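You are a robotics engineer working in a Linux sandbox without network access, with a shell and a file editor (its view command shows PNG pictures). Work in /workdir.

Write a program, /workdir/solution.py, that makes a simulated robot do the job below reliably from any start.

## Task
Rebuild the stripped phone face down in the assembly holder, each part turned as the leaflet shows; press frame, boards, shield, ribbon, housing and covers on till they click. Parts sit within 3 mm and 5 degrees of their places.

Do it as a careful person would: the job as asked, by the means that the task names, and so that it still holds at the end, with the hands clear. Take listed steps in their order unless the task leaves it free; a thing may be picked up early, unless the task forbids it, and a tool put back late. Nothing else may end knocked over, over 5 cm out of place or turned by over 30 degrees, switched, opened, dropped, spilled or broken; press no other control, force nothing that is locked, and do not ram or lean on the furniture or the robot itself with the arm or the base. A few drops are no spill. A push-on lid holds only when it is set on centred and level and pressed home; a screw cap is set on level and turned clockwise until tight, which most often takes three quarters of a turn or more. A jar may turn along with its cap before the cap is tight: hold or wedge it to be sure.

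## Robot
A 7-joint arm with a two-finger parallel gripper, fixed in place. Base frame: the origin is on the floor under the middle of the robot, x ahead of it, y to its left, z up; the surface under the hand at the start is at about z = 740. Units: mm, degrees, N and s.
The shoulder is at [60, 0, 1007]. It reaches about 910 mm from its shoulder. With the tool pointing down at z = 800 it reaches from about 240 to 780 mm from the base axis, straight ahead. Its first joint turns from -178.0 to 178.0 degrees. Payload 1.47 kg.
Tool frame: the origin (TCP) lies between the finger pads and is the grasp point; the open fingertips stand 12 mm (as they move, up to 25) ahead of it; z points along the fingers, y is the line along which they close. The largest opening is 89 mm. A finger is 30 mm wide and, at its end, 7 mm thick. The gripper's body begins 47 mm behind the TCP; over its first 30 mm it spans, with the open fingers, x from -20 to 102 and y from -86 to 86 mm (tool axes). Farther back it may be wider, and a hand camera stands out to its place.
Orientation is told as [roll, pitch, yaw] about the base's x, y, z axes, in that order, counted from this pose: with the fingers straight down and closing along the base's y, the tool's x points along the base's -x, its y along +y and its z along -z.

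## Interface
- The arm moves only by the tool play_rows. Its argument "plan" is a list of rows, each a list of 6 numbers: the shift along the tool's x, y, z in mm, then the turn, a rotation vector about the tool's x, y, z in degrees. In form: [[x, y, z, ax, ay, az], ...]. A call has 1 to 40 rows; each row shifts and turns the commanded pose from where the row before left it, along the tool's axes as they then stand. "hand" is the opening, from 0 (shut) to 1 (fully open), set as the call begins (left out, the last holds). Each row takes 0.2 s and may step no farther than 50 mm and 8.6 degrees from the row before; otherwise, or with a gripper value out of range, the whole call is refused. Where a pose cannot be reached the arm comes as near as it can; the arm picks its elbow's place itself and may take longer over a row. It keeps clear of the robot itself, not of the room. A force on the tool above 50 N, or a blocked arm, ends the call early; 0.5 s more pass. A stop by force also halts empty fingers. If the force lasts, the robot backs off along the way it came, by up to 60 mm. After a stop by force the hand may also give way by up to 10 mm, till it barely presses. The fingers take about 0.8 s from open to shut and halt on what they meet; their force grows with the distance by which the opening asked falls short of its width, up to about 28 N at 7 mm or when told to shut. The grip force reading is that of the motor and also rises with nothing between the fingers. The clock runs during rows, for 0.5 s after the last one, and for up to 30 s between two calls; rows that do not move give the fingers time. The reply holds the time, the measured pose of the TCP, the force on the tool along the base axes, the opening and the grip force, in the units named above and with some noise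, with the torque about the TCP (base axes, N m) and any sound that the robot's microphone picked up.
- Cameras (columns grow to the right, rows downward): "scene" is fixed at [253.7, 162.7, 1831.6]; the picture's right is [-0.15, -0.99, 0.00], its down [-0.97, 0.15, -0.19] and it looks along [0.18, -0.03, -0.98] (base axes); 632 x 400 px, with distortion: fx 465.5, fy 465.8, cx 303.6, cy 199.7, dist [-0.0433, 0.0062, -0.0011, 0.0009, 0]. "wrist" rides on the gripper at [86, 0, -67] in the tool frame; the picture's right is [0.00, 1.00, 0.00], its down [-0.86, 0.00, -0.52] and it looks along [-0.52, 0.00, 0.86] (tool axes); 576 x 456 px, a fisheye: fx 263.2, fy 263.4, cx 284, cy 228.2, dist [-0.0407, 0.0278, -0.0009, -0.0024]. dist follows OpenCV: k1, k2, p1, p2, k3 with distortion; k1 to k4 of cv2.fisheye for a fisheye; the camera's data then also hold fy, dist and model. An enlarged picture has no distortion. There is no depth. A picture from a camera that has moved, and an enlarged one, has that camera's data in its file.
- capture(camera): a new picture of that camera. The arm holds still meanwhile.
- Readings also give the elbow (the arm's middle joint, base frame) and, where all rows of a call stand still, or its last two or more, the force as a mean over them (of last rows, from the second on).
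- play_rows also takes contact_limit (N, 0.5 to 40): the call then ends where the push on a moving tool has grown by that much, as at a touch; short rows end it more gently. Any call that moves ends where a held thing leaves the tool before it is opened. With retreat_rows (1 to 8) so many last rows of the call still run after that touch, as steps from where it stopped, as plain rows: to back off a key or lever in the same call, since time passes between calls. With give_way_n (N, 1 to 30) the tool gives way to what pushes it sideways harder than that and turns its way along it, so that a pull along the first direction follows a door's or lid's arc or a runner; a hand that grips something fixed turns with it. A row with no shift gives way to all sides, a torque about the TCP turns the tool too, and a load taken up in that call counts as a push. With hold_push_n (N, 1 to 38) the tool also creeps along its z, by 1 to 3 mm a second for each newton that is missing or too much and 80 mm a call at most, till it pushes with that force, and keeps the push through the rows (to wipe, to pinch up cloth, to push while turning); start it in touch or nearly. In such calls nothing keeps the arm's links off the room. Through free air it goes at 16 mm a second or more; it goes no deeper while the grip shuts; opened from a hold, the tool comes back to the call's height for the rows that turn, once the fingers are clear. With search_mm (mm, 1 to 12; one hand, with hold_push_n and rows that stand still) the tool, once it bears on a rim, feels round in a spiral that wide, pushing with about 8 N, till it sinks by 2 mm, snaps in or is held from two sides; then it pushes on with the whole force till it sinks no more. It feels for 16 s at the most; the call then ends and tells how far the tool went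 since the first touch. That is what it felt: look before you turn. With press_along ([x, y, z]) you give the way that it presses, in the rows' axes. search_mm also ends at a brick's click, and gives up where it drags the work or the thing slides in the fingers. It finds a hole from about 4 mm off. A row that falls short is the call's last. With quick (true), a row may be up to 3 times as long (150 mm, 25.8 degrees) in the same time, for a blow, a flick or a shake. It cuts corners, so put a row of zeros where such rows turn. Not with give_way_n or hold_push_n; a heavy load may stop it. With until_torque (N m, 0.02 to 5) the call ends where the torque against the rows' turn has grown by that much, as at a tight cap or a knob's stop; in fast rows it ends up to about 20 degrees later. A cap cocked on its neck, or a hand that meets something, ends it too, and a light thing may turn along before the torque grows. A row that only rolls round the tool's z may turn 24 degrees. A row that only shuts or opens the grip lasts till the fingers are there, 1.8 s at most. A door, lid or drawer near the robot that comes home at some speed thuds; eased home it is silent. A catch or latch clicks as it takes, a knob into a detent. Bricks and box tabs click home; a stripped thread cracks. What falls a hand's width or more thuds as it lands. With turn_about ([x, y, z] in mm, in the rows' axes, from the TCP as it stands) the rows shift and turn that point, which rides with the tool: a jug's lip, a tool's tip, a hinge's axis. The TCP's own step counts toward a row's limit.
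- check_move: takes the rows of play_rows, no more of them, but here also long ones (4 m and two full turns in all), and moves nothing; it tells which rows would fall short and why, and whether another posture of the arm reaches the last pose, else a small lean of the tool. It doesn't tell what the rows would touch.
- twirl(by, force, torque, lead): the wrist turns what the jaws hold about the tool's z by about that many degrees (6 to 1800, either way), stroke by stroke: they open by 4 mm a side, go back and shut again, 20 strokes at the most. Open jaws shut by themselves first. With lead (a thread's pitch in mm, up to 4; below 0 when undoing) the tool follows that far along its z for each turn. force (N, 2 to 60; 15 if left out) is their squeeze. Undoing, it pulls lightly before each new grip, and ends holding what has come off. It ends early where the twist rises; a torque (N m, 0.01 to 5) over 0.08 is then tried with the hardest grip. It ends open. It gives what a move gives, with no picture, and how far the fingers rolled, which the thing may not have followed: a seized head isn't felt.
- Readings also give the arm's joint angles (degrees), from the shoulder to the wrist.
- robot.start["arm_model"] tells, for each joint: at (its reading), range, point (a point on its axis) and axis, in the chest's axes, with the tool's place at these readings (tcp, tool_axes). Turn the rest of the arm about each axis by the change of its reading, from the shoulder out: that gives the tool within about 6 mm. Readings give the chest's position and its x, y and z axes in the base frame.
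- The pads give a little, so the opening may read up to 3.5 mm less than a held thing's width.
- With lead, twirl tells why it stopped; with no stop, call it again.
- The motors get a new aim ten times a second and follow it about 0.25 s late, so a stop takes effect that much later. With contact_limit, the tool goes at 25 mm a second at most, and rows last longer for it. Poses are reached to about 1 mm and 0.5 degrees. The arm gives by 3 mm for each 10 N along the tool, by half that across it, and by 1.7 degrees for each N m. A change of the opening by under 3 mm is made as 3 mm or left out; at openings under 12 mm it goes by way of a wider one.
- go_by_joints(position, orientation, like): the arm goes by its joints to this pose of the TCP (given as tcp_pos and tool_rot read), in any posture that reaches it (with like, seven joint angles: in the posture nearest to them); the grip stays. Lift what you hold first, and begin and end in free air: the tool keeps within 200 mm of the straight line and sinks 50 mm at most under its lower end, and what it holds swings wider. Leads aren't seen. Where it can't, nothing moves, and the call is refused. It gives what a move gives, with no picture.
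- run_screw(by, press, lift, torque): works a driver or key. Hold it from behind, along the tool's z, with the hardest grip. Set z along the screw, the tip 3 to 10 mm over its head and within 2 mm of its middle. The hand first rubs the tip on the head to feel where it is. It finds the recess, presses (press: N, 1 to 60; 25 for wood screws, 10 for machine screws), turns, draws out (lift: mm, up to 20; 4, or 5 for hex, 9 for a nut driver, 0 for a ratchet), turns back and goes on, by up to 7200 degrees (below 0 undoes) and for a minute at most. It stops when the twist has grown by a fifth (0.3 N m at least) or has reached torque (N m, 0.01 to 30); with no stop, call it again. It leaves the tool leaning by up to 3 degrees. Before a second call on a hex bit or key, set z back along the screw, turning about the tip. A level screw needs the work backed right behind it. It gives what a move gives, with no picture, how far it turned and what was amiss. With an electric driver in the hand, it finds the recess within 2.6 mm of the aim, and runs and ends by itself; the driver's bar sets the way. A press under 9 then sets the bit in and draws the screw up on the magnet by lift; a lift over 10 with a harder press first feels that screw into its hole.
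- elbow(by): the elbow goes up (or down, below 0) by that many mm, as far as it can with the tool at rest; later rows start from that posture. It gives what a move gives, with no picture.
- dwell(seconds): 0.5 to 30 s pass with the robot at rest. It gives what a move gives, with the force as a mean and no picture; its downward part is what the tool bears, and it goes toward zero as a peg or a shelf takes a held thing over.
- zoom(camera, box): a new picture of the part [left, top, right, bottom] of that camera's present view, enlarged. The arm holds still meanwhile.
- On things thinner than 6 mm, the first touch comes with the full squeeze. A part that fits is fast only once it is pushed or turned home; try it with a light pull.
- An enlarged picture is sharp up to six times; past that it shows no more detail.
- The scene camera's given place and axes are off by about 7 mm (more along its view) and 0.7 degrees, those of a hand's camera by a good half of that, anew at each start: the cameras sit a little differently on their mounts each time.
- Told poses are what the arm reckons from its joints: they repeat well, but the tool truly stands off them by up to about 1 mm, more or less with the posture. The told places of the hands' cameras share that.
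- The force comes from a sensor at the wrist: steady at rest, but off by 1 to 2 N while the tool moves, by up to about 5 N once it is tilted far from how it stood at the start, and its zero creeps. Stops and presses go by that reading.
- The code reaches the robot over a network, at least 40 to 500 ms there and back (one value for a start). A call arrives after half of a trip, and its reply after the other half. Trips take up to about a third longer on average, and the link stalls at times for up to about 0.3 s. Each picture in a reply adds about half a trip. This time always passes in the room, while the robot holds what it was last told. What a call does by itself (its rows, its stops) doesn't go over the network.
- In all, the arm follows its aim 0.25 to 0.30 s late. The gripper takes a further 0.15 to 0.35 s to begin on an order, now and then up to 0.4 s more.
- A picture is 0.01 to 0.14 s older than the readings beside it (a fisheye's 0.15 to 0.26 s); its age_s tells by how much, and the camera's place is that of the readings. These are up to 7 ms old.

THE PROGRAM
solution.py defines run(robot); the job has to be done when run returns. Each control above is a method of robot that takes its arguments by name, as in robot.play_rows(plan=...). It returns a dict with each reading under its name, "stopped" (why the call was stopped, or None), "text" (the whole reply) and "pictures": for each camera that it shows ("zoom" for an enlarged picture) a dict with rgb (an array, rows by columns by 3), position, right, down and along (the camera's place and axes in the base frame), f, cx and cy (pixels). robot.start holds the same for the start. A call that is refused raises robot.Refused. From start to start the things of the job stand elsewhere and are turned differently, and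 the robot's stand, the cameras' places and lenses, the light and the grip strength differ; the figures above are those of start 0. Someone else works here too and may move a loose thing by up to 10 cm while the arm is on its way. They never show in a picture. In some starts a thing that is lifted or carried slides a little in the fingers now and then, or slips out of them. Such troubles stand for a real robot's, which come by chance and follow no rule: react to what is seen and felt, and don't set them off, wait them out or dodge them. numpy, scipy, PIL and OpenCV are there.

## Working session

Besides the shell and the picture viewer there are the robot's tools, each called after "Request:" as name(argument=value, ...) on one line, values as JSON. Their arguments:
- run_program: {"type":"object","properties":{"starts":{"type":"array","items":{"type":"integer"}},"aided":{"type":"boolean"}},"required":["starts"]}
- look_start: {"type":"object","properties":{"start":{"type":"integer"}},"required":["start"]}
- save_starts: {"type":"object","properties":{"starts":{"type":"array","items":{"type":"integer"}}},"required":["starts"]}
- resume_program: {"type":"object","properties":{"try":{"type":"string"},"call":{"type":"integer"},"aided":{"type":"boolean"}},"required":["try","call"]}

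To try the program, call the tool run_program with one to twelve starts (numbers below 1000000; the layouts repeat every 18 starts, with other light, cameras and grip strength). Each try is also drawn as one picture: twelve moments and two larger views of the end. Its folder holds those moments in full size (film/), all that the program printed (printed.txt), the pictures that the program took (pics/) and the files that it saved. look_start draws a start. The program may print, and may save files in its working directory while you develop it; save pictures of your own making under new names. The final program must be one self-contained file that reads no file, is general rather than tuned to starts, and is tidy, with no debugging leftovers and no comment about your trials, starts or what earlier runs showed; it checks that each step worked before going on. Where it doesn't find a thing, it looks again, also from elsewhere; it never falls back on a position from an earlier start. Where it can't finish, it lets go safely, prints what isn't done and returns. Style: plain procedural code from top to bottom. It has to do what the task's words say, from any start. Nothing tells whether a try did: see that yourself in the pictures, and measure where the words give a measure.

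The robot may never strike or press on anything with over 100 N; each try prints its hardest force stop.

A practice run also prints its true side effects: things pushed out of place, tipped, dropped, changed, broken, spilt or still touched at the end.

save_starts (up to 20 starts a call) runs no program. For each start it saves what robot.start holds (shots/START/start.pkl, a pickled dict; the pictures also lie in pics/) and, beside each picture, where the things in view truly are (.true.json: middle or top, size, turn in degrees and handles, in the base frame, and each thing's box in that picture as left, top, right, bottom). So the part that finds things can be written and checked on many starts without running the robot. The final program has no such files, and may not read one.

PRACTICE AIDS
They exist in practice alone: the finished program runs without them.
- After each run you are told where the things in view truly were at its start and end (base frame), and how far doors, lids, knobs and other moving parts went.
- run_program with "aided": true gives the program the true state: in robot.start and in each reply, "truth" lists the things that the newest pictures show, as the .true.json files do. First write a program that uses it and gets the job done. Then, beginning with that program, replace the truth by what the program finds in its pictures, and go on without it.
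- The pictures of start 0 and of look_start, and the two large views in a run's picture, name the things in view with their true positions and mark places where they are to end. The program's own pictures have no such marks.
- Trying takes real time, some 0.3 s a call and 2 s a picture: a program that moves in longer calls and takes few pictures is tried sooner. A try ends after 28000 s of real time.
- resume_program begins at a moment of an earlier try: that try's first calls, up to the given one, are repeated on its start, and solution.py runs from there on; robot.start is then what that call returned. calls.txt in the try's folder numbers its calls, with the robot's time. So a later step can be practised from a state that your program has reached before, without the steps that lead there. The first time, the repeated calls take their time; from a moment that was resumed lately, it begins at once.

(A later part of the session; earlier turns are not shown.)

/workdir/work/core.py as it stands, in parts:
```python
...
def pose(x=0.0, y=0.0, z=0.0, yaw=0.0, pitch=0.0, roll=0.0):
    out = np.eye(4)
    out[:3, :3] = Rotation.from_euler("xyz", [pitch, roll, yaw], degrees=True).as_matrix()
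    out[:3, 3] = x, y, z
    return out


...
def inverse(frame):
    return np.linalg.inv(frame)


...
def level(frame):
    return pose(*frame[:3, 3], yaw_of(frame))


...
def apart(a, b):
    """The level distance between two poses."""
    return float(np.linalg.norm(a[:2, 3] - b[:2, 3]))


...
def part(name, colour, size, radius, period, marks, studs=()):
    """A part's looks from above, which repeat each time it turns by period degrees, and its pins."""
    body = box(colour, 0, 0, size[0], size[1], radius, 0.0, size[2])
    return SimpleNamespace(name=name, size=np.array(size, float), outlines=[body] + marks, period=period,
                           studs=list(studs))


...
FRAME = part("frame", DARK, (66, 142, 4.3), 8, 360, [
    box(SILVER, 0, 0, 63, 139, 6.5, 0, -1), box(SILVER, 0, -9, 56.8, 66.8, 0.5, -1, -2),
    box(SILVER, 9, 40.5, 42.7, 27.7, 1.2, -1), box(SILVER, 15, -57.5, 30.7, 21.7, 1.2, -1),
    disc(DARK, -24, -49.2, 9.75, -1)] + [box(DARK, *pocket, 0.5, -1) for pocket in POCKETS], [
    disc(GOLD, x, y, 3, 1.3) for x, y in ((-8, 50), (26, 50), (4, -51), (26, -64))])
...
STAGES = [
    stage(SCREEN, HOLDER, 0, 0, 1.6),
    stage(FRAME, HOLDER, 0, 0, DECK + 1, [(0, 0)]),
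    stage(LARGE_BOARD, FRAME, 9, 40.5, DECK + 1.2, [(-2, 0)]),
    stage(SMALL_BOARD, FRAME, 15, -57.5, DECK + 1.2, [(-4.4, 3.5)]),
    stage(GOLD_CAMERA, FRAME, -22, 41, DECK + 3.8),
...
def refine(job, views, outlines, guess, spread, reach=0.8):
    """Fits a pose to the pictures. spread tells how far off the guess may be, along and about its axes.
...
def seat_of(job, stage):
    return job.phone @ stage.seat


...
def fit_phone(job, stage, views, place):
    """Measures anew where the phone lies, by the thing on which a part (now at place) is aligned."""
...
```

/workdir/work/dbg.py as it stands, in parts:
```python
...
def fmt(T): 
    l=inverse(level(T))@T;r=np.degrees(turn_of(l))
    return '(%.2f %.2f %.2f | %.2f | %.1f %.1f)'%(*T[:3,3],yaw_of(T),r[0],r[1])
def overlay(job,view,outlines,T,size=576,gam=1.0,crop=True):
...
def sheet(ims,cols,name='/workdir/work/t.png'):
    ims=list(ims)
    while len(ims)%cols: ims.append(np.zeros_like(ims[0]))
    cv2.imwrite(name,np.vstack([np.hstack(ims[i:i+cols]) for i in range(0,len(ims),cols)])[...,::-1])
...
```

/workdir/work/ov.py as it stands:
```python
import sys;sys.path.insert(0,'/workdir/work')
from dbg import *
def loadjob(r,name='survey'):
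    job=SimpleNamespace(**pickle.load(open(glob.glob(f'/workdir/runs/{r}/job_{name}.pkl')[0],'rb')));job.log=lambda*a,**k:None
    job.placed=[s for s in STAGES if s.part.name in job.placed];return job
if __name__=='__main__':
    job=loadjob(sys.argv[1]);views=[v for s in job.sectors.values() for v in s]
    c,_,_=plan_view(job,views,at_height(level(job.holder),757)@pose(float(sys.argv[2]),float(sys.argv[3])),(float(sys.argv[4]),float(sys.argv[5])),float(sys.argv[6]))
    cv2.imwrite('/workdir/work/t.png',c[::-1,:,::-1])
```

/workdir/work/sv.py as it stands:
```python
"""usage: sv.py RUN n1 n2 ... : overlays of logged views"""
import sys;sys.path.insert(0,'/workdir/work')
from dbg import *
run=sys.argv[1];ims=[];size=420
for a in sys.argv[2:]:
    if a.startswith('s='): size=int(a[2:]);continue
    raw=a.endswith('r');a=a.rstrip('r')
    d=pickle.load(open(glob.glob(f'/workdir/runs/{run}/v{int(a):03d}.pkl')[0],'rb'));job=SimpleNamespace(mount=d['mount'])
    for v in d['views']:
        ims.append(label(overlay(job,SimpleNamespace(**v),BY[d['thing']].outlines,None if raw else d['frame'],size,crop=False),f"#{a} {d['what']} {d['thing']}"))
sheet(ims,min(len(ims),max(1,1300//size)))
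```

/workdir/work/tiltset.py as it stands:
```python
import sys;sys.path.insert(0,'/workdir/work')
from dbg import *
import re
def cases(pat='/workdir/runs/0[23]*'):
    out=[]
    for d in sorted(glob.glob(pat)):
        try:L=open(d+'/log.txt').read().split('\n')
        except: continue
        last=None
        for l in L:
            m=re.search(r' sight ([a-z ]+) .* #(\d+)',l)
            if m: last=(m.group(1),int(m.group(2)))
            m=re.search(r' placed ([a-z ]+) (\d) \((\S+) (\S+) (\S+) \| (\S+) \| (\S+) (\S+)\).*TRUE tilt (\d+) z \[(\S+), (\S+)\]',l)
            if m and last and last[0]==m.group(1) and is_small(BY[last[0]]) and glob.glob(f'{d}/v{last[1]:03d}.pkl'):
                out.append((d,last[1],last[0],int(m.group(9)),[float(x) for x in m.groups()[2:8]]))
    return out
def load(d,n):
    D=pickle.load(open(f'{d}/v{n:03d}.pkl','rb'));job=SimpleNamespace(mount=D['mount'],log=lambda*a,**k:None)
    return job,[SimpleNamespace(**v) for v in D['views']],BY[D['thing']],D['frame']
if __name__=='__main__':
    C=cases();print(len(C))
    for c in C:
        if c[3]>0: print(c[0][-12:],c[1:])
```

```bash
cd /workdir; cat > work/tilt2.py <<'E'
from tiltset import *
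from ov import loadjob
from multiprocessing import Pool
def fit_tilted(job,views,thing,flat):
    starts=[flat]+[flat@pose(yaw=t)@pose(pitch=16)@pose(yaw=-t) for t in range(0,360,45)]
    fits=[refine(job,views,thing.outlines,s,(3,3,3,8,8,5),1.2) for s in starts]
    return max(fits,key=lambda x:x[1])
def one(c):
    job0,views,thing,frame=load(c[0],c[1]);t=time.time()
    i=[s.part for s in STAGES].index(thing);st=STAGES[i]
    try: job=loadjob(c[0].split('/')[-1],STAGES[i-1].part.name.replace(' ','_'))
    except Exception: return None
    import copy
    vs=copy.deepcopy(views);fit_phone(job,st,vs,frame);P=job.phone.copy();sh=[]
    for v in views:
        job.phone=P.copy();fit_phone(job,st,[copy.deepcopy(v)],frame);v.told=P@inverse(job.phone)@v.told;sh.append(apart(P,job.phone))
    job.phone=P;seat=seat_of(job,st)
    flat,fs=refine(job,views,thing.outlines,level(frame),(3,3,3,.2,.2,5),1.2)
    f,s=fit_tilted(job,views,thing,flat)
    return c,fs,s,inverse(seat)@flat,inverse(seat)@f,sh
if __name__=='__main__':
    C=cases('/workdir/runs/03*');R=[r for r in Pool(2).map(one,C) if r]
    for c,fs,s,fl,f,sh in R:
        if c[3]>0 or s>fs+.03 or abs(fl[2,3])>.4 and c[2]!='shield': print(c[0][-11:],c[1],c[2][:8],'true',c[3],'flat %.2f z %.2f best %.2f'%(fs,fl[2,3],s),fmt(f),np.array(sh))
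    for n in set(c[2] for c in C):
        print(n,np.percentile([r[1] for r in R if r[0][2]==n and r[0][3]==0],[0,10,50]),np.percentile([r[3][2,3] for r in R if r[0][2]==n and r[0][3]==0],[0,10,50,90,100]))
E
cd work; time OMP_NUM_THREADS=1 python3 tilt2.py
```

```text
031_start12 61 vibratio true 21 flat 0.60 z 0.21 best 0.91 (-0.28 0.50 0.74 | 3.79 | 19.9 5.7) [0.06 0.2 ]
031_start12 73 headphon true 0 flat 0.88 z -0.09 best 0.94 (-0.36 0.26 -0.05 | -0.03 | -0.3 2.5) [0.03 0.21]
031_start16 108 ear spea true 21 flat 0.68 z 0.27 best 0.98 (-0.34 -0.47 0.83 | 0.06 | -21.3 0.0) [0.1  0.12]
031_start16 110 ear spea true 21 flat 0.69 z 0.24 best 0.98 (-0.34 -0.46 0.83 | 0.13 | -21.1 -0.1) [0.04 0.23]
031_start16 112 ear spea true 21 flat 0.68 z 0.27 best 0.98 (-0.34 -0.45 0.85 | 0.01 | -21.1 0.0) [0.02 0.02]
031_start16 114 ear spea true 21 flat 0.68 z 0.24 best 0.98 (-0.32 -0.49 0.79 | 0.08 | -20.8 -0.1) [0.1  0.11]
031_start16 119 ear spea true 22 flat 0.69 z -0.05 best 0.98 (-0.29 -0.73 0.92 | -0.10 | -22.7 0.1) [0.02 0.51]
034_start16 62 selfie c true 0 flat 0.85 z 0.15 best 0.92 (0.10 -0.00 0.17 | 0.33 | -1.0 -1.5) [0.13 0.78]
/034_start4 45 gold cam true 15 flat 0.57 z 0.96 best 0.98 (-0.25 1.75 1.08 | 0.21 | 14.7 0.2) [0.06 0.12]
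/034_start4 83 headphon true 0 flat 0.88 z -0.08 best 0.97 (-0.39 -0.01 -0.09 | -0.67 | 0.1 3.5) [0.03 0.56]
035_start36 54 selfie c true 0 flat 0.80 z 0.29 best 0.88 (-0.71 -0.18 0.47 | -1.00 | -5.7 0.1) [0.04 0.39]
035_start36 60 vibratio true 23 flat 0.48 z 0.78 best 0.94 (-0.42 0.01 0.87 | 0.17 | -0.8 21.4) [0.05 0.06]
035_start36 62 vibratio true 0 flat 0.87 z -0.26 best 0.91 (0.49 0.12 -0.25 | 7.06 | -3.1 0.5) [0.04 0.68]
035_start38 54 selfie c true 19 flat 0.71 z 1.40 best 0.97 (-0.53 0.08 1.14 | 0.04 | -19.0 0.2) [0.13 0.6 ]
035_start38 72 headphon true 0 flat 0.91 z 0.09 best 0.97 (-0.18 -0.40 0.16 | 0.18 | 0.0 -3.0) [0.11 0.17]
035_start38 84 shield true 0 flat 0.68 z 1.61 best 0.83 (0.05 0.31 1.74 | -0.59 | 0.2 -4.6) [0.02 0.12]
035_start39 75 headphon true 0 flat 0.93 z -0.03 best 0.96 (0.27 0.08 0.02 | 0.18 | -0.1 -2.8) [0.03 0.03]
035_start42 72 headphon true 0 flat 0.89 z 0.04 best 0.95 (-0.39 0.47 0.11 | 0.20 | -0.4 -3.2) [0.05 0.19]
035_start43 57 selfie c true 0 flat 0.85 z 0.19 best 0.89 (-0.29 0.59 0.19 | 0.22 | -0.9 0.4) [0.02 0.58]
035_start43 63 vibratio true 21 flat 0.56 z 1.22 best 0.95 (-0.57 0.14 0.92 | 9.68 | 8.8 18.6) [0.15 0.14]
035_start43 89 shield true 0 flat 0.86 z 1.72 best 0.97 (-0.02 0.03 1.68 | -1.73 | -0.1 0.7) [0.03 0.04]
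035_start44 57 selfie c true 0 flat 0.81 z 0.25 best 0.89 (-0.60 0.28 0.36 | -0.49 | -3.7 -0.1) [0.04 0.2 ]
035_start44 69 loudspea true 8 flat 0.79 z 0.80 best 0.96 (-0.97 0.15 0.73 | 0.02 | -0.2 7.1) [0.06 0.48]
035_start44 71 loudspea true 8 flat 0.79 z 0.57 best 0.95 (-0.97 0.14 0.72 | 0.08 | -0.4 7.1) [0.01 0.64]
035_start44 73 loudspea true 8 flat 0.79 z 0.71 best 0.98 (-0.96 0.16 0.72 | 0.01 | -0.2 7.0) [0.05 0.41]
035_start44 75 loudspea true 8 flat 0.82 z 0.70 best 0.96 (-0.97 0.16 0.74 | 0.04 | -0.4 7.0) [0.07 0.58]
035_start45 49 ear spea true 8 flat 0.79 z 0.99 best 0.95 (-1.33 -0.09 1.03 | 0.29 | -0.7 8.1) [0.05 0.16]
035_start45 51 ear spea true 8 flat 0.77 z 1.03 best 0.94 (-1.34 -0.09 1.07 | 0.29 | -0.8 8.0) [0.07 0.34]
035_start45 53 ear spea true 8 flat 0.76 z 0.99 best 0.98 (-1.30 -0.09 1.01 | 0.24 | -0.7 8.2) [0.03 0.08]
035_start45 55 ear spea true 8 flat 0.77 z 0.96 best 0.99 (-1.31 -0.08 1.01 | 0.39 | -0.7 8.3) [0.05 0.24]
035_start45 81 headphon true 0 flat 0.81 z 1.07 best 0.81 (-0.44 -0.04 1.08 | -0.72 | -0.4 -1.3) [0.04 0.51]
035_start45 93 shield true 0 flat 0.74 z 1.70 best 0.80 (0.28 -0.12 1.41 | -0.86 | -9.2 -4.1) [0.02 0.98]
035_start46 78 headphon true 0 flat 0.91 z -0.02 best 0.95 (-0.31 0.25 0.03 | 0.55 | -0.4 -2.3) [0.05 0.74]
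035_start47 60 vibratio true 28 flat 0.61 z 1.39 best 0.93 (0.61 0.08 1.12 | -0.39 | 4.2 -24.7) [0.1  0.25]
035_start47 88 shield true 0 flat 0.81 z 0.48 best 0.93 (-0.00 -0.07 0.44 | -1.79 | 0.3 0.5) [0.  0.1]
035_start50 55 selfie c true 0 flat 0.90 z -0.60 best 0.82 (-0.52 -0.29 -0.48 | -0.99 | -0.2 4.4) [0.05 0.68]
035_start50 61 vibratio true 22 flat 0.66 z 1.37 best 0.97 (-0.44 0.00 0.76 | 8.69 | 5.1 22.5) [0.04 0.14]
035_start50 63 vibratio true 0 flat 0.87 z -0.29 best 0.91 (0.37 -0.02 -0.21 | 0.77 | -2.0 -0.6) [0.05 0.13]
035_start51 56 selfie c true 0 flat 0.72 z -0.42 best 0.77 (-0.74 0.24 -0.66 | -0.05 | -0.5 4.6) [0.06 0.51]
035_start51 62 vibratio true 23 flat 0.61 z 0.22 best 0.95 (-0.54 0.03 0.87 | 12.83 | 9.7 19.7) [0.04 0.18]
035_start51 74 headphon true 0 flat 0.88 z -0.14 best 0.91 (-0.41 0.04 -0.12 | 1.20 | -0.2 2.0) [0.07 0.16]
035_start51 86 shield true 0 flat 0.71 z 2.49 best 0.76 (0.42 0.15 2.61 | 0.02 | 0.8 4.3) [0.   1.13]
large camera [0.87 0.91 0.94] [0.06 0.07 0.11 0.15 0.16]
ear speaker [0.86 0.88 0.9 ] [-0.04  0.    0.03  0.11  0.14]
shield [0.68 0.74 0.97] [-0.5   0.05  1.18  1.64  2.49]
gold camera [0.91 0.92 0.94] [-0.04 -0.01  0.08  0.15  0.16]
headphone jack [0.81 0.88 0.9 ] [-0.14 -0.09 -0.04  0.07  1.07]
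selfie camera [0.72 0.77 0.87] [-0.6  -0.4  -0.12  0.24  0.29]
vibration motor [0.87 0.87 0.89] [-0.3  -0.29 -0.2  -0.1  -0.1 ]
loudspeaker [0.74 0.9  0.93] [-0.23 -0.18 -0.12 -0.1  -0.06]
real	1m26.619s
user	2m46.617s
sys	0m2.024s
```

```bash
cd /workdir; grep -n -A2 "#81\|#82" runs/035_start45/log.txt | cut -c1-170 | head; grep -A3 "#86" runs/035_start51/log.txt | cut -c1-170; cat > work/tilt3.py <<'E'
from tiltset import *
from ov import loadjob
import copy
ims=[]
for r,n in (('035_start45',81),('035_start51',86),('035_start51',56)):
    _,views,thing,frame=load('/workdir/runs/'+r,n)
    i=[s.part for s in STAGES].index(thing);st=STAGES[i];job=loadjob(r,STAGES[i-1].part.name.replace(' ','_'))
    job.log=lambda *a,**k:print(*[fmt(x) if isinstance(x,np.ndarray) else x for x in a])
    fit_phone(job,st,copy.deepcopy(views),frame);P=job.phone.copy()
    for v in views:
        job.phone=P.copy();v=copy.deepcopy(v);fit_phone(job,st,[v],frame)
        ims.append(overlay(job,v,FRAME.outlines,job.phone@STAGES[1].seat,430,crop=False))
sheet(ims[0::2]+ims[1::2],3)
E
cd work; python3 tilt3.py
```

```text
272: 425   910 sight headphone jack 0.97 (286.83 400.65 766.75 | -46.54 | -0.1 -0.2) 0.97 (286.82 400.65 766.74 | -46.53 | -0.2 -1.2) #81
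273: 425   910 base frame 0.87 0.87 (-0.14 0.10 0.04 | -0.08 | -0.0 0.0) #82
274- 425   910 placed headphone jack 1 (0.09 -0.19 0.22 | -0.66 | 0.0 -0.1) 0 TRUE tilt 0 z [761.0, 767.0] yaw -0.1
275- 425   910 SNAP headphone jack
 417   936 sight shield 0.99 (541.90 357.31 769.50 | -44.48 | -0.0 0.0) 0.99 (541.89 357.31 769.50 | -44.48 | -0.1 0.1) #86
 417   936 base frame 0.93 0.93 (-0.24 -0.17 -0.01 | -0.09 | -0.0 -0.0) #87
 417   936 placed shield 1 (0.17 0.07 1.51 | 0.55 | -0.0 -0.1) -1 TRUE tilt 0 z [766.0, 769.0] yaw 1.0
 420   945 press 14 None (-0.22 0.91 0.04 | 0.62 | 0.7 -0.3) [0.2, -0.1, 15.0]
base frame 0.844 0.844 (-0.13 0.16 0.04 | -0.14 | -0.0 0.0)
base frame 0.9070422535211268 0.9070422535211268 (0.01 0.04 -0.02 | -0.01 | 0.0 0.0)
base frame 0.9861111111111112 0.9938271604938271 (0.51 -0.22 0.04 | 0.05 | -0.0 0.0)
base frame 0.9351620947630923 0.9351620947630923 (-0.19 -0.11 -0.03 | 0.01 | -0.0 -0.0)
base frame 0.9545454545454546 0.9545454545454546 (-0.01 0.00 -0.01 | 0.00 | -0.0 -0.0)
base frame 0.6756756756756757 0.7021276595744681 (-0.08 1.14 -0.00 | 0.11 | -0.0 -0.0)
base frame 0.8874296435272045 0.8874296435272045 (0.15 0.11 0.08 | -0.05 | 0.0 0.0)
base frame 0.9553571428571429 0.9553571428571429 (-0.02 0.06 -0.01 | 0.01 | -0.0 -0.0)
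base frame 0.7882882882882883 0.8018018018018018 (0.52 -0.18 -0.00 | -0.04 | 0.0 -0.0)
```

View /workdir/work/t.png

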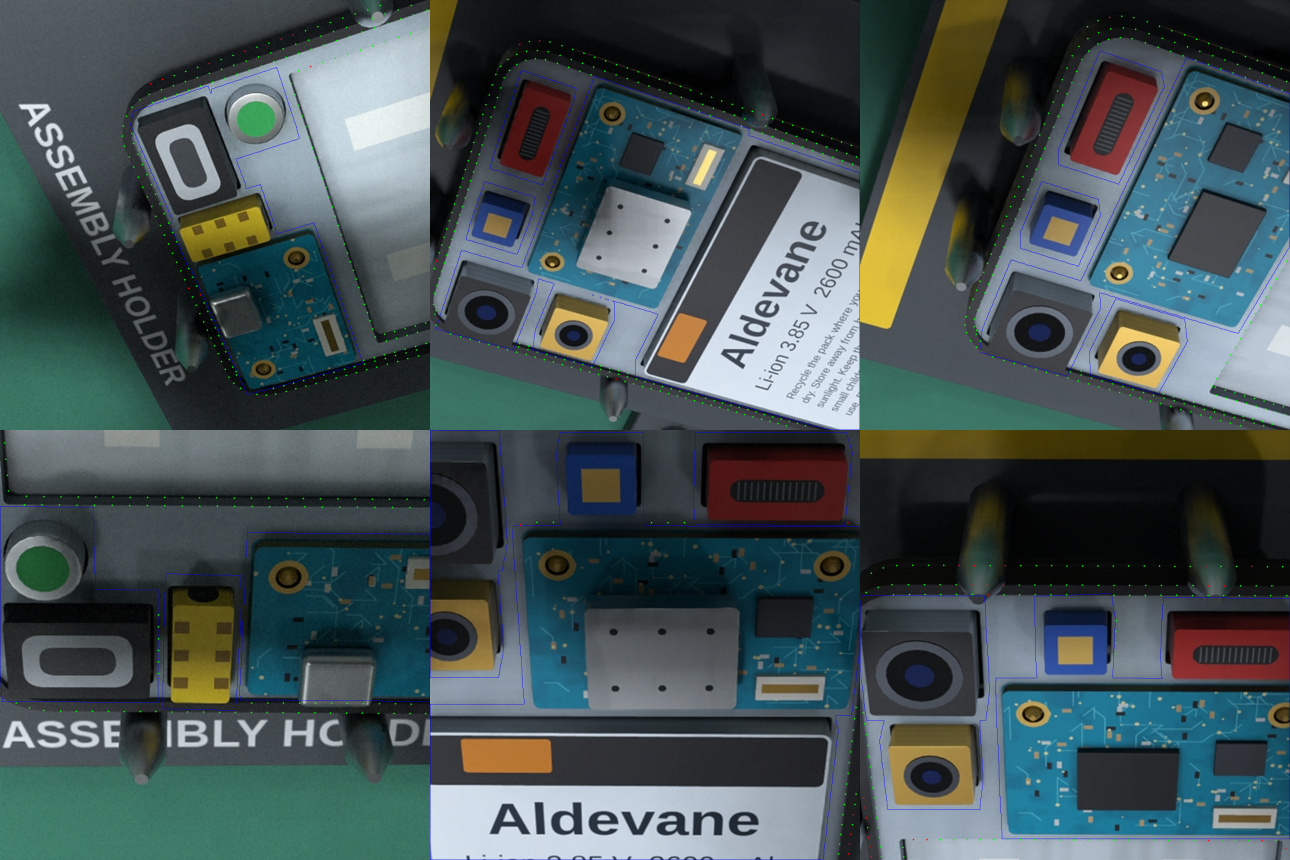

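```bash
cd /workdir; grep -A22 "LOST" runs/035_start36/log.txt | cut -c1-200; ls runs/035_start36 | grep -v "^v[0-9]" | head -40
```

```text
 510  1012 LOST back plate (548.19 -155.10 807.63 | -89.80 | 0.0 -0.1) 54.00
 512  1016 spot back plate 0.21 (526.65 -140.18 752.00 | -88.57 | 0.0 0.0)
 514  1021 spot back plate 0.14 (534.82 -139.67 752.00 | -93.03 | 0.0 0.0)
 514  1021 sight back plate 0.14 (529.80 -140.30 749.25 | -93.00 | 0.5 -0.4) 0.15 (529.60 -140.27 749.09 | -92.90 | 0.9 -0.7) #108
 516  1025 guesses back plate [(0.85, 544.0, -207.0, -91), (0.52, 513.0, -205.0, -88), (0.34, 456.0, -53.0, -71)]
 518  1029 spot back plate 0.56 (548.90 -200.33 746.00 | -87.64 | 0.0 0.0)
 520  1034 spot back plate 0.52 (541.63 -204.61 746.00 | -90.67 | 0.0 0.0)
 520  1034 sight back plate 0.33 (549.73 -207.10 756.64 | -90.50 | -0.2 0.7) 0.34 (549.67 -207.16 756.56 | -90.45 | -0.3 1.4) #109
 522  1038 spot back plate 0.35 (535.09 -204.38 746.00 | -89.86 | 0.0 0.0)
 524  1043 spot back plate 0.52 (543.26 -204.83 746.00 | -90.57 | 0.0 0.0)
 524  1043 sight back plate 0.22 (538.18 -203.63 741.20 | -90.55 | -0.0 -1.1) 0.25 (538.17 -203.56 741.78 | -90.53 | 0.2 -2.6) #110
 526  1047 spot back plate 0.14 (460.19 -72.16 746.00 | -71.16 | 0.0 0.0)
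 528  1052 spot back plate 0.12 (460.56 -71.66 746.00 | -71.11 | 0.0 0.0)
 528  1052 sight back plate 0.36 (460.38 -71.91 745.37 | -71.20 | -0.0 -0.3) 0.36 (460.38 -71.91 745.32 | -71.20 | 0.0 -0.4) #111
 548  1068 guesses back plate [(0.9, 544.0, -206.0, -91), (0.53, 512.0, -206.0, -89), (0.44, 237.0, 507.0, -179), (0.37, 386.0, 426.0, -1)]
 550  1078 spot back plate 0.65 (546.84 -205.31 750.00 | -89.89 | 0.0 0.0)
 552  1082 spot back plate 0.59 (542.37 -205.78 750.00 | -90.38 | 0.0 0.0)
 552  1082 sight back plate 0.33 (545.92 -206.55 753.13 | -90.29 | 0.2 -0.5) 0.34 (545.95 -206.47 752.97 | -90.40 | 0.7 -0.8) #112
 554  1087 spot back plate 0.37 (532.16 -205.80 750.00 | -89.97 | 0.0 0.0)
 556  1092 spot back plate 0.59 (541.89 -207.23 750.00 | -93.01 | 0.0 0.0)
 556  1092 sight back plate 0.12 (533.43 -205.37 742.27 | -92.59 | -0.5 0.0) 0.18 (533.82 -204.74 740.51 | -91.92 | -3.2 2.3) #113
 558  1099 spot back plate 0.08 (234.62 523.18 750.00 | 179.74 | 0.0 0.0)
 560  1102 spot back plate 0.17 (381.45 402.26 750.00 | -9.01 | 0.0 0.0)
calls.txt
film
film.png
job_battery.pkl
job_ear_speaker.pkl
job_frame.pkl
job_gold_camera.pkl
job_headphone_jack.pkl
job_housing.pkl
job_large_board.pkl
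job_large_camera.pkl
job_loudspeaker.pkl
job_ribbon.pkl
job_screen.pkl
job_selfie_camera.pkl
job_shield.pkl
job_small_board.pkl
job_strays.pkl
job_survey.pkl
job_vibration_motor.pkl
log.txt
moves.pkl
pics
printed.txt
solution.py
```

```bash
cd /workdir; python3 work/sv.py 035_start36 s=600 112
```

```text
(no output)
```

View /workdir/work/t.png

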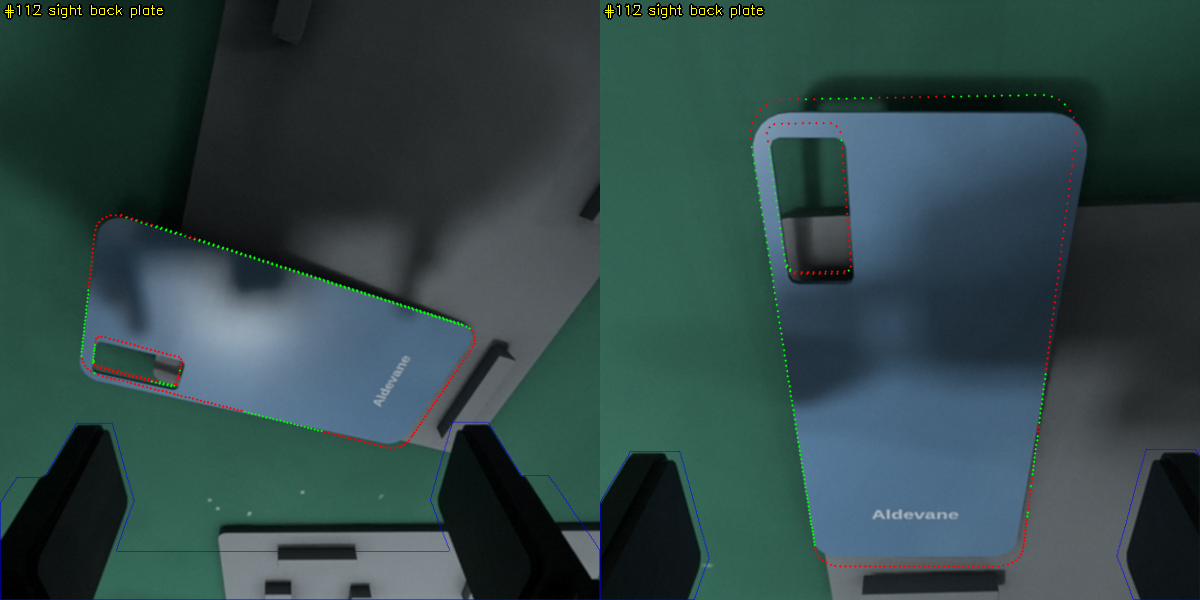

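```bash
cd /workdir; cat work/t_pinch.py; grep -l "pinch" runs/*/log.txt | head; grep -h "pinch" runs/*/log.txt | head -20; python3 - <<'E'
import json,glob
d=json.load(open(glob.glob('/workdir/shots/0/pics/*scene.true.json')[0]))
for t in (d if isinstance(d,list) else d['things']): print({k:v for k,v in t.items() if k in('name','size','foot_top_z','middle','top','yaw')})
E
```

```text
def run(robot):
  job = restore(robot); job.midline = 0.18
  try:
    spots = [(525, 172), (560, 240), (570, -20), (300, 60), (300, 330), (570, -170), (540, -330), (290, -20)]
    for thing, xy in zip((SHIELD, LENS_COVER, LARGE_BOARD, RIBBON, SCREEN, SMALL_BOARD, BACK_PLATE), spots):
        stage = [s for s in STAGES if s.part is thing][0]
        frame = locate(job, stage)
        grip = grips(job, stage, level(frame))[0]
        grip.tips = pose(0, 0, -stage.depth)
        held = pick(job, stage, level(frame), grip)
        w = grip.width
        hand = pose(*xy, TABLE + lead(w), -90)
        travel(job, raised(hand, 6))
        z0 = touch(job, raised(hand, -4))
        LOG('DOWN', thing.name, z0 - lead(w), job.reply['ft_force'], held)
        set_opening(job, w + 4)
        for force in (2, 8, 18):
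            move(job, raised(hand, 4), rest=4, opening=w + 3.5)
            z = touch(job, raised(hand, -12), force, 1.0)
            f0 = job.reply['ft_force']
            set_opening(job, max(w - 12, 0))
            LOG('PINCH', thing.name, force, z - z0, f0, job.opening, job.reply['finger_force'], job.reply['ft_force'])
            v = look_at(job, thing, job.hand @ pose(z=-lead(w)), 12); LOG('pic', views=[v], frame=None, thing=thing)
            ok = move(job, raised(job.aim, 15), step=4, rest=3)
            LOG('LIFT', ok, job.opening, job.reply['finger_force'])
            v = look_at(job, thing, job.hand @ pose(z=-lead(w)), 12); LOG('pic', views=[v], frame=None, thing=thing)
            if job.opening > w - 2.5 and job.reply['finger_force'] > 15:
                ok = move(job, job.aim @ pose(40), job.aim, job.aim @ pose(0, 20), job.aim, rest=3)
                LOG('SHAKE', ok, job.opening, job.reply['finger_force'])
                move(job, raised(hand, 3))
                set_opening(job, w + 7)
                break
            set_opening(job, w + 7)
        move(job, raised(job.aim, 30))
  except Exception:
    LOG(traceback.format_exc()[-600:])
{'name': 'copper backed screen', 'size': [66.0, 142.0, 2.0], 'yaw': -92.0, 'foot_top_z': [753.0, 755.0]}
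{'name': 'large camera module', 'size': [14.0, 14.0, 6.0], 'yaw': -105.0, 'foot_top_z': [753.0, 759.0]}
{'name': 'gold camera module', 'size': [11.0, 11.0, 6.0], 'yaw': -105.0, 'foot_top_z': [753.0, 759.0]}
{'name': 'blue selfie camera', 'size': [8.0, 8.0, 5.0], 'yaw': 2.0, 'foot_top_z': [740.0, 745.0]}
{'name': 'red ear speaker', 'size': [16.0, 8.0, 5.0], 'yaw': -105.0, 'foot_top_z': [753.0, 758.0]}
{'name': 'round vibration motor', 'size': [9.0, 9.0, 5.0], 'yaw': -105.0, 'foot_top_z': [753.0, 758.0]}
{'name': 'black loudspeaker', 'size': [17.0, 11.0, 5.0], 'yaw': -105.0, 'foot_top_z': [753.0, 758.0]}
{'name': 'yellow headphone jack', 'size': [7.0, 14.0, 5.0], 'yaw': -105.0, 'foot_top_z': [753.0, 758.0]}
{'name': 'white pouch battery', 'size': [56.0, 66.0, 5.0], 'yaw': -71.0, 'foot_top_z': [753.0, 758.0]}
{'name': 'pocketed middle frame', 'size': [66.0, 142.0, 6.0], 'yaw': -92.0, 'foot_top_z': [753.0, 759.0]}
{'name': 'large teal circuit board', 'size': [42.0, 27.0, 2.0], 'yaw': -71.0, 'foot_top_z': [753.0, 755.0]}
{'name': 'small teal port board', 'size': [30.0, 21.0, 4.0], 'yaw': -71.0, 'foot_top_z': [753.0, 757.0]}
{'name': 'silver shield can', 'size': [19.0, 16.0, 3.0], 'yaw': -105.0, 'foot_top_z': [753.0, 756.0]}
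{'name': 'orange ribbon link', 'size': [10.0, 87.0, 2.0], 'yaw': -71.0, 'foot_top_z': [752.0, 754.0]}
{'name': 'black inner housing', 'size': [66.0, 142.0, 5.0], 'yaw': -89.0, 'foot_top_z': [749.0, 754.0]}
{'name': 'steel blue back plate', 'size': [66.0, 142.0, 1.0], 'yaw': -89.0, 'foot_top_z': [753.0, 754.0]}
```

```bash
cd /workdir; python3 work/ov.py 035_start36 0 -30 480 230 1.45
```

```text
(no output)
```

View /workdir/work/t.png

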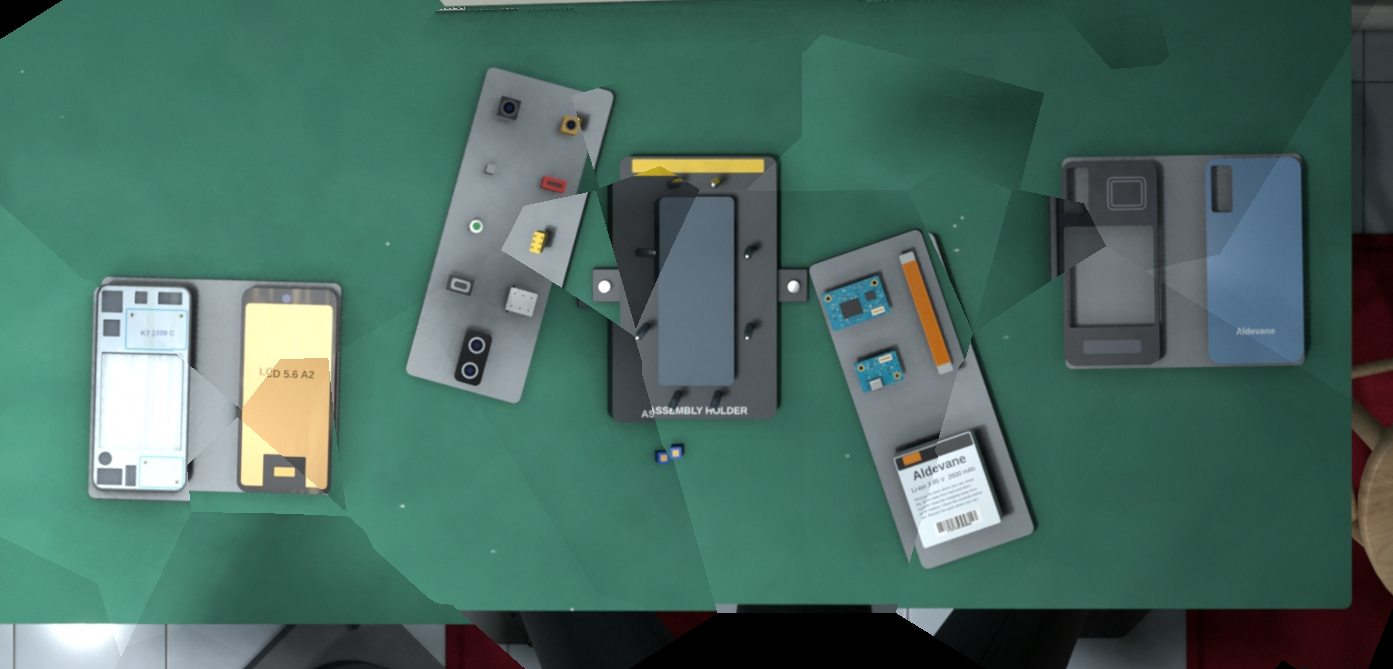

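```bash
cd /workdir; grep -l "PINCH" runs/*/log.txt; grep -h "PINCH\|LIFT\|SHAKE\|DOWN" runs/*/log.txt | cut -c1-150| head -70; cat work/slips.py; python3 work/slips.py 2>/dev/null | tail -40
```

```text
runs/026_start2/log.txt
  14    87 DOWN shield 739.84 [0.2, 0.6, 0.6] (0.17 0.24 -21.78 | -0.27 | 0.3 -0.8)
  18    96 PINCH shield 2 0.40 [0.1, 0.4, 0.9] 19.20 28.00 [0.0, 0.4, 0.7]
  20    99 LIFT True 19.20 28.10
  22   102 SHAKE True 19.20 27.80
  38   134 DOWN lens cover 740.24 [0.3, 0.4, 0.6] (0.18 0.98 -21.45 | 0.12 | 0.5 0.1)
  42   142 PINCH lens cover 2 -0.20 [0.3, 0.3, 0.6] 18.90 27.90 [0.4, 0.4, 0.7]
  44   146 LIFT True 18.90 28.00
  46   149 SHAKE True 18.90 27.60
  60   179 DOWN large board 745.98 [0.0, 0.0, 0.6] (0.20 -0.37 -20.34 | -0.09 | -0.2 0.2)
  64   187 PINCH large board 2 -2.60 [-0.2, 0.0, 1.1] 29.40 0.00 [-0.4, 0.4, 1.1]
  66   190 LIFT True 29.40 0.00
  71   200 PINCH large board 8 -6.00 [0.0, -0.8, 1.3] 29.40 0.60 [0.1, -0.2, 4.8]
  73   203 LIFT True 29.40 0.10
  78   214 PINCH large board 18 -4.80 [-0.3, 0.3, 3.9] 29.40 0.10 [-0.5, -0.7, 6.9]
  80   217 LIFT True 29.40 0.10
  95   247 DOWN ribbon 740.20 [0.3, 0.4, 0.9] (0.19 0.50 -21.33 | -0.04 | 0.1 -0.4)
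  99   256 PINCH ribbon 2 0.20 [0.4, 0.0, 0.8] 0.00 22.40 [0.1, 0.0, 4.6]
 101   257 LIFT False 0.00 21.80
 106   266 PINCH ribbon 8 0.20 [0.7, 0.2, 1.3] 0.00 21.90 [0.1, 0.0, 4.6]
 108   268 LIFT False 0.00 23.00
 113   277 PINCH ribbon 18 0.30 [0.2, 0.4, 0.8] 0.00 22.70 [0.6, 0.2, 1.8]
 115   280 LIFT True 0.00 23.20
 129   308 DOWN screen 741.26 [0.6, 0.2, 0.6] (0.15 0.07 -14.28 | -0.05 | 0.1 -0.2)
 133   317 PINCH screen 2 -2.30 [0.8, 0.4, 1.1] 66.00 27.70 [0.4, -0.2, 3.8]
 135   320 LIFT True 66.00 27.70
 137   323 SHAKE True 66.00 28.30
 151   352 DOWN small board 740.26 [0.5, 0.0, 1.1] (0.20 -0.19 -21.42 | 0.25 | -0.1 -0.9)
 155   360 PINCH small board 2 -0.20 [0.7, 0.0, 1.1] 18.00 1.20 [0.7, 0.2, 3.7]
 157   364 LIFT True 17.70 0.00
 162   373 PINCH small board 8 -0.30 [0.4, 0.0, 1.4] 18.00 0.40 [1.6, -0.7, 3.6]
 164   376 LIFT True 17.70 0.20
 169   386 PINCH small board 18 -0.20 [0.1, 0.6, 2.0] 18.00 1.10 [0.7, 0.1, 3.9]
 171   390 LIFT True 17.70 0.10
 185   416 DOWN back plate 741.46 [0.6, 0.2, 1.3] (0.12 0.05 -16.04 | -0.30 | -0.0 -0.3)
 189   425 PINCH back plate 2 -2.40 [0.4, 0.8, 1.5] 66.00 27.70 [0.5, -1.2, 3.8]
 191   428 LIFT True 66.00 27.70
 193   432 SHAKE True 66.00 28.00
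import pickle,glob,numpy as np,sys,os
np.set_printoptions(precision=0,suppress=True,linewidth=200)
for d in sorted(glob.glob('/workdir/runs/0*')):
    if not os.path.exists(d+'/moves.pkl'): continue
    if len(sys.argv)>1 and d.split('/')[-1]<sys.argv[1]: continue
    M=[];f=open(d+'/moves.pkl','rb')
    while True:
        try: M.append(pickle.load(f))
        except EOFError: break
    for i,(n,name,k,aim,out) in enumerate(M):
        if 'left the tool' in (out.get('stopped') or ''):
            j=i-1
            while j>0 and M[j][4]['finger_force']>15: j-=1
            g=M[j+1][4]
            print(d.split('/')[-1],n,'w',g['opening'],'rel',np.array(out['tcp_pos'])-g['tcp_pos'],'z',out['tcp_pos'][2],'dt %.1f'%(out['t']-g['t']),'call dt %.1f'%(out['t']-M[i-1][4]['t']),out['stopped'][:18],len(k['plan']),out.get('heard'),out['opening'])
019_start0 124 w 41.6 rel [0. 0. 0.] z 782.3 dt 0.0 call dt 2.2 stopped in row 3:  6 None 41.6
022_start0 116 w 19.2 rel [ 2. -6. 34.] z 812.3 dt 3.1 call dt 1.2 stopped in row 3:  13 None 6.6
024_start0 348 w 7.3 rel [-105.  -99.   27.] z 807.5 dt 4.6 call dt 2.7 stopped in row 10: 14 None 0.0
025_start10 506 w 65.9 rel [-54.  83.  36.] z 807.0 dt 3.3 call dt 1.9 stopped in row 7:  24 None 54.1
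025_start12 409 w 19.2 rel [138. -22.  20.] z 796.6 dt 17.9 call dt 1.7 stopped in row 5:  5 None 8.0
025_start3 477 w 9.9 rel [-121.   44.   31.] z 807.3 dt 3.7 call dt 2.3 stopped in row 9:  14 None 0.0
025_start6 325 w 16.8 rel [ 99. -46.  27.] z 807.3 dt 4.3 call dt 2.3 stopped in row 8:  14 None 4.8
026_start2 101 w 0.0 rel [-1.  0.  6.] z 772.2 dt 1.6 call dt 1.6 stopped in row 4:  10 None 0.0
026_start2 108 w 0.0 rel [-1. -0.  5.] z 771.6 dt 1.6 call dt 1.6 stopped in row 4:  10 None 0.0
026_start2 113 w 0.0 rel [0. 0. 0.] z 766.7 dt 0.0 call dt 2.1 stopped in row 3:  5 None 0.0
031_start1 48 w 8.0 rel [ 6.  3. 31.] z 807.1 dt 2.4 call dt 1.0 stopped in row 3:  16 None 0.0
031_start12 403 w 56.0 rel [-27. 159.  16.] z 790.2 dt 31.2 call dt 0.5 stopped in row 1:  5 None 44.8
035_start36 509 w 65.9 rel [ 30. 153.  40.] z 807.4 dt 3.6 call dt 2.3 stopped in row 9:  24 None 54.0
```

```bash
cd /workdir; for r in 022_start0 024_start0 025_start10 025_start3 025_start6 025_start12; do echo == $r; grep -A9 "left the tool" runs/$r/log.txt | cut -c1-150 | head -12; ls runs/$r | grep -v "^v[0-9]\|^job" | tr '\n' ' '; done
```

```text
== 022_start0
 116   864 TEXT ['stopped in row 3: the held thing left the tool; the commanded pose is now the measured one']
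 117   866 held shield 0.03 0.40 (-3.46 2.66 -22.22 | -1.15 | -1.2 6.5) #27
 119   870 spot shield 0.39 (491.25 193.64 755.99 | -105.57 | 0.0 0.0)
 121   875 spot shield 0.15 (492.71 199.62 755.99 | -106.07 | 0.0 0.0)
 121   875 sight shield 0.23 (494.00 198.53 761.28 | -111.90 | -9.0 9.1) #28
 141   898 guesses shield [(0.86, 496.0, 218.0, -108), (0.68, 272.0, 206.0, -88), (0.59, 272.0, 109.0, -88)]
 143   913 spot shield 0.56 (499.61 219.42 756.00 | -105.96 | 0.0 0.0)
 145   917 spot shield 0.33 (501.58 214.35 756.00 | -107.21 | 0.0 0.0)
 145   917 sight shield 0.94 (496.21 214.95 747.80 | -106.40 | -0.2 -0.3) #29
 150   928 spot shield 0.68 (496.16 214.76 747.80 | -106.40 | 0.0 0.0)
calls.txt film film.png log.txt moves.pkl pics printed.txt solution.py == 024_start0
 348   736 TEXT ['stopped in row 10: the held thing left the tool; the commanded pose is now the measured one']
 350   744 spot headphone jack 0.02 (540.74 168.18 758.81 | -104.67 | 0.0 0.0)
 370   766 guesses headphone jack [(0.53, 470.0, 86.0, -130), (0.45, 501.0, -385.0, -49), (0.45, 582.0, 35.0, -180)]
 372   779 spot headphone jack 0.40 (467.44 75.17 756.00 | -126.98 | 0.0 0.0)
 374   784 spot headphone jack 0.37 (468.11 85.59 756.00 | -128.37 | 0.0 0.0)
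 374   784 sight headphone jack 0.57 (473.16 79.49 766.98 | -127.46 | -0.0 0.0) 0.57 (473.16 79.49 766.98 | -127.48 | -0.1 0.2) #57
 374   784 Traceback (most recent call last):
  File "solution.py", line 1106, in run
    install(job, stage); snapshot(job, stage.part.name)
    ~~~~~~~^^^^^^^^^^^^
calls.txt film film.png log.txt moves.pkl pics printed.txt solution.py == 025_start10
 506   908 TEXT ['stopped in row 7: the held thing left the tool; the commanded pose is now the measured one']
 506   909 LOST back plate (604.64 225.57 807.07 | -42.20 | -0.1 -0.3) (657.78 143.12 754.93 | -41.67 | 0.1 -0.1) (368.46 404.73 770.66 | -45.27 | -0.
 508   914 spot back plate 0.32 (617.72 206.10 756.00 | -42.27 | 0.0 0.0)
 510   919 spot back plate 0.58 (620.25 203.39 756.00 | -38.48 | 0.0 0.0)
 510   919 sight back plate 0.23 (624.08 206.47 764.57 | -38.78 | -0.4 -0.4) 0.28 (624.28 206.39 764.67 | -38.82 | -0.5 -2.0) #82
 530   935 guesses back plate [(0.87, 620.0, 206.0, -39), (0.49, 659.0, 145.0, -42), (0.36, 582.0, 209.0, -42)]
 532   945 spot back plate 0.57 (622.79 203.41 756.00 | -35.97 | 0.0 0.0)
 534   950 spot back plate 0.57 (618.30 204.89 756.00 | -40.97 | 0.0 0.0)
 534   950 sight back plate 0.21 (619.29 203.68 752.46 | -40.33 | 0.5 -0.3) 0.22 (619.28 203.62 752.56 | -40.21 | 0.7 -0.1) #83
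 536   955 spot back plate 0.35 (664.80 142.76 756.00 | -41.55 | 0.0 0.0)
calls.txt film film.png log.txt moves.pkl pics printed.txt solution.py == 025_start3
 477   863 TEXT ['stopped in row 9: the held thing left the tool; the commanded pose is now the measured one']
 477   865 LOST ribbon (419.56 335.41 807.29 | -44.50 | 0.2 -0.1) (538.92 290.90 754.79 | -41.09 | -0.0 0.6) (413.58 347.30 767.45 | -44.85 | 0.0 0.0)
 479   870 spot ribbon 0.04 (407.14 328.17 756.00 | -36.47 | 0.0 0.0)
 499   886 guesses ribbon [(0.8, 464.0, 319.0, -43), (0.47, 308.0, 101.0, -46), (0.43, 743.0, 8.0, -135)]
 501   899 spot ribbon 0.65 (467.81 313.75 756.00 | -43.88 | 0.0 0.0)
 503   904 spot ribbon 0.67 (468.09 320.94 756.00 | -44.09 | 0.0 0.0)
 503   904 sight ribbon 0.84 (463.88 317.61 746.18 | -44.14 | 0.7 0.4) 0.88 (464.05 317.79 746.10 | -44.25 | 1.4 2.3) #72
 508   915 spot ribbon 0.75 (464.60 318.07 746.18 | -43.65 | 0.0 0.0)
 510   920 spot ribbon 0.75 (464.02 317.75 746.18 | -44.37 | 0.0 0.0)
 510   920 sight ribbon 0.88 (464.21 318.00 745.95 | -44.19 | 0.9 0.5) 0.87 (464.23 318.00 745.91 | -44.20 | 1.2 2.3) #73
calls.txt film film.png log.txt moves.pkl pics printed.txt solution.py == 025_start6
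 325   699 TEXT ['stopped in row 8: the held thing left the tool; the commanded pose is now the measured one']
 325   702 LOST loudspeaker (330.88 400.22 807.70 | -48.60 | -0.1 -0.2) (227.77 441.80 758.41 | -56.22 | -0.0 -0.0) (381.15 374.84 766.79 | -44.94 | 0
 327   707 spot loudspeaker 0.05 (309.78 409.15 756.00 | -71.85 | 0.0 0.0)
 347   732 guesses loudspeaker [(0.84, 309.0, 408.0, 16), (0.2, -1.0, 419.0, 48), (0.15, 194.0, 393.0, -59)]
 349   747 spot loudspeaker 0.70 (312.68 410.78 756.00 | 17.91 | 0.0 0.0)
 351   752 spot loudspeaker 0.66 (305.27 413.38 756.00 | 18.40 | 0.0 0.0)
 351   752 sight loudspeaker 0.92 (307.40 406.64 745.81 | 18.44 | -0.1 0.1) 0.92 (307.39 406.64 745.80 | 18.45 | -0.6 0.1) #49
 356   764 spot loudspeaker 0.81 (307.33 406.83 745.81 | 19.52 | 0.0 0.0)
 358   770 spot loudspeaker 0.88 (307.58 406.70 745.81 | 18.93 | 0.0 0.0)
 358   770 sight loudspeaker 0.94 (307.50 406.86 746.00 | 18.57 | -0.0 -0.0) 0.93 (307.50 406.86 746.00 | 18.59 | -0.2 -0.0) #50
calls.txt film film.png log.txt moves.pkl pics printed.txt solution.py == 025_start12
 409   747 TEXT ['stopped in row 5: the held thing left the tool; the commanded pose is now the measured one']
 410   750 down True (0.34 -0.24 4.55 | 0.32 | -0.8 -1.0) [-0.3, 0.3, 0.4]
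 414   758 spot shield 0.64 (576.44 392.55 767.19 | -49.99 | 0.0 0.0)
 416   762 spot shield 0.44 (576.39 391.37 767.19 | -49.48 | 0.0 0.0)
 416   762 sight shield 0.94 (577.24 392.08 768.59 | -49.49 | -0.3 0.2) 0.95 (577.24 392.08 768.59 | -49.49 | -0.5 0.3) #66
 416   762 placed shield (0.23 -0.11 1.41 | -4.76 | -0.2 0.1)
 419   767 touch -0.12 1.29
 421   771 TEXT ['heard: snap']
 421   775 press 23 -0.71 [-8.4, -6.3, 22.3]
 422   777 CLICK shield True
calls.txt film film.png log.txt moves.pkl pics printed.txt solution.py 
```

```bash
cd /workdir; grep "pic" runs/026_start2/log.txt | sed 's/.*#//' | tr '\n' ' '; python3 work/sv.py 026_start2 s=325 $(grep -A1 "PINCH \(large board\|ribbon\|small board\|back plate\)" runs/026_start2/log.txt | grep pic | sed 's/.*#//;s/$/r/')
```

```text
3 4 7 8 11 12 13 14 15 16 19 20 21 22 23 24 27 28 31 32 33 34 35 36 39 40 
```

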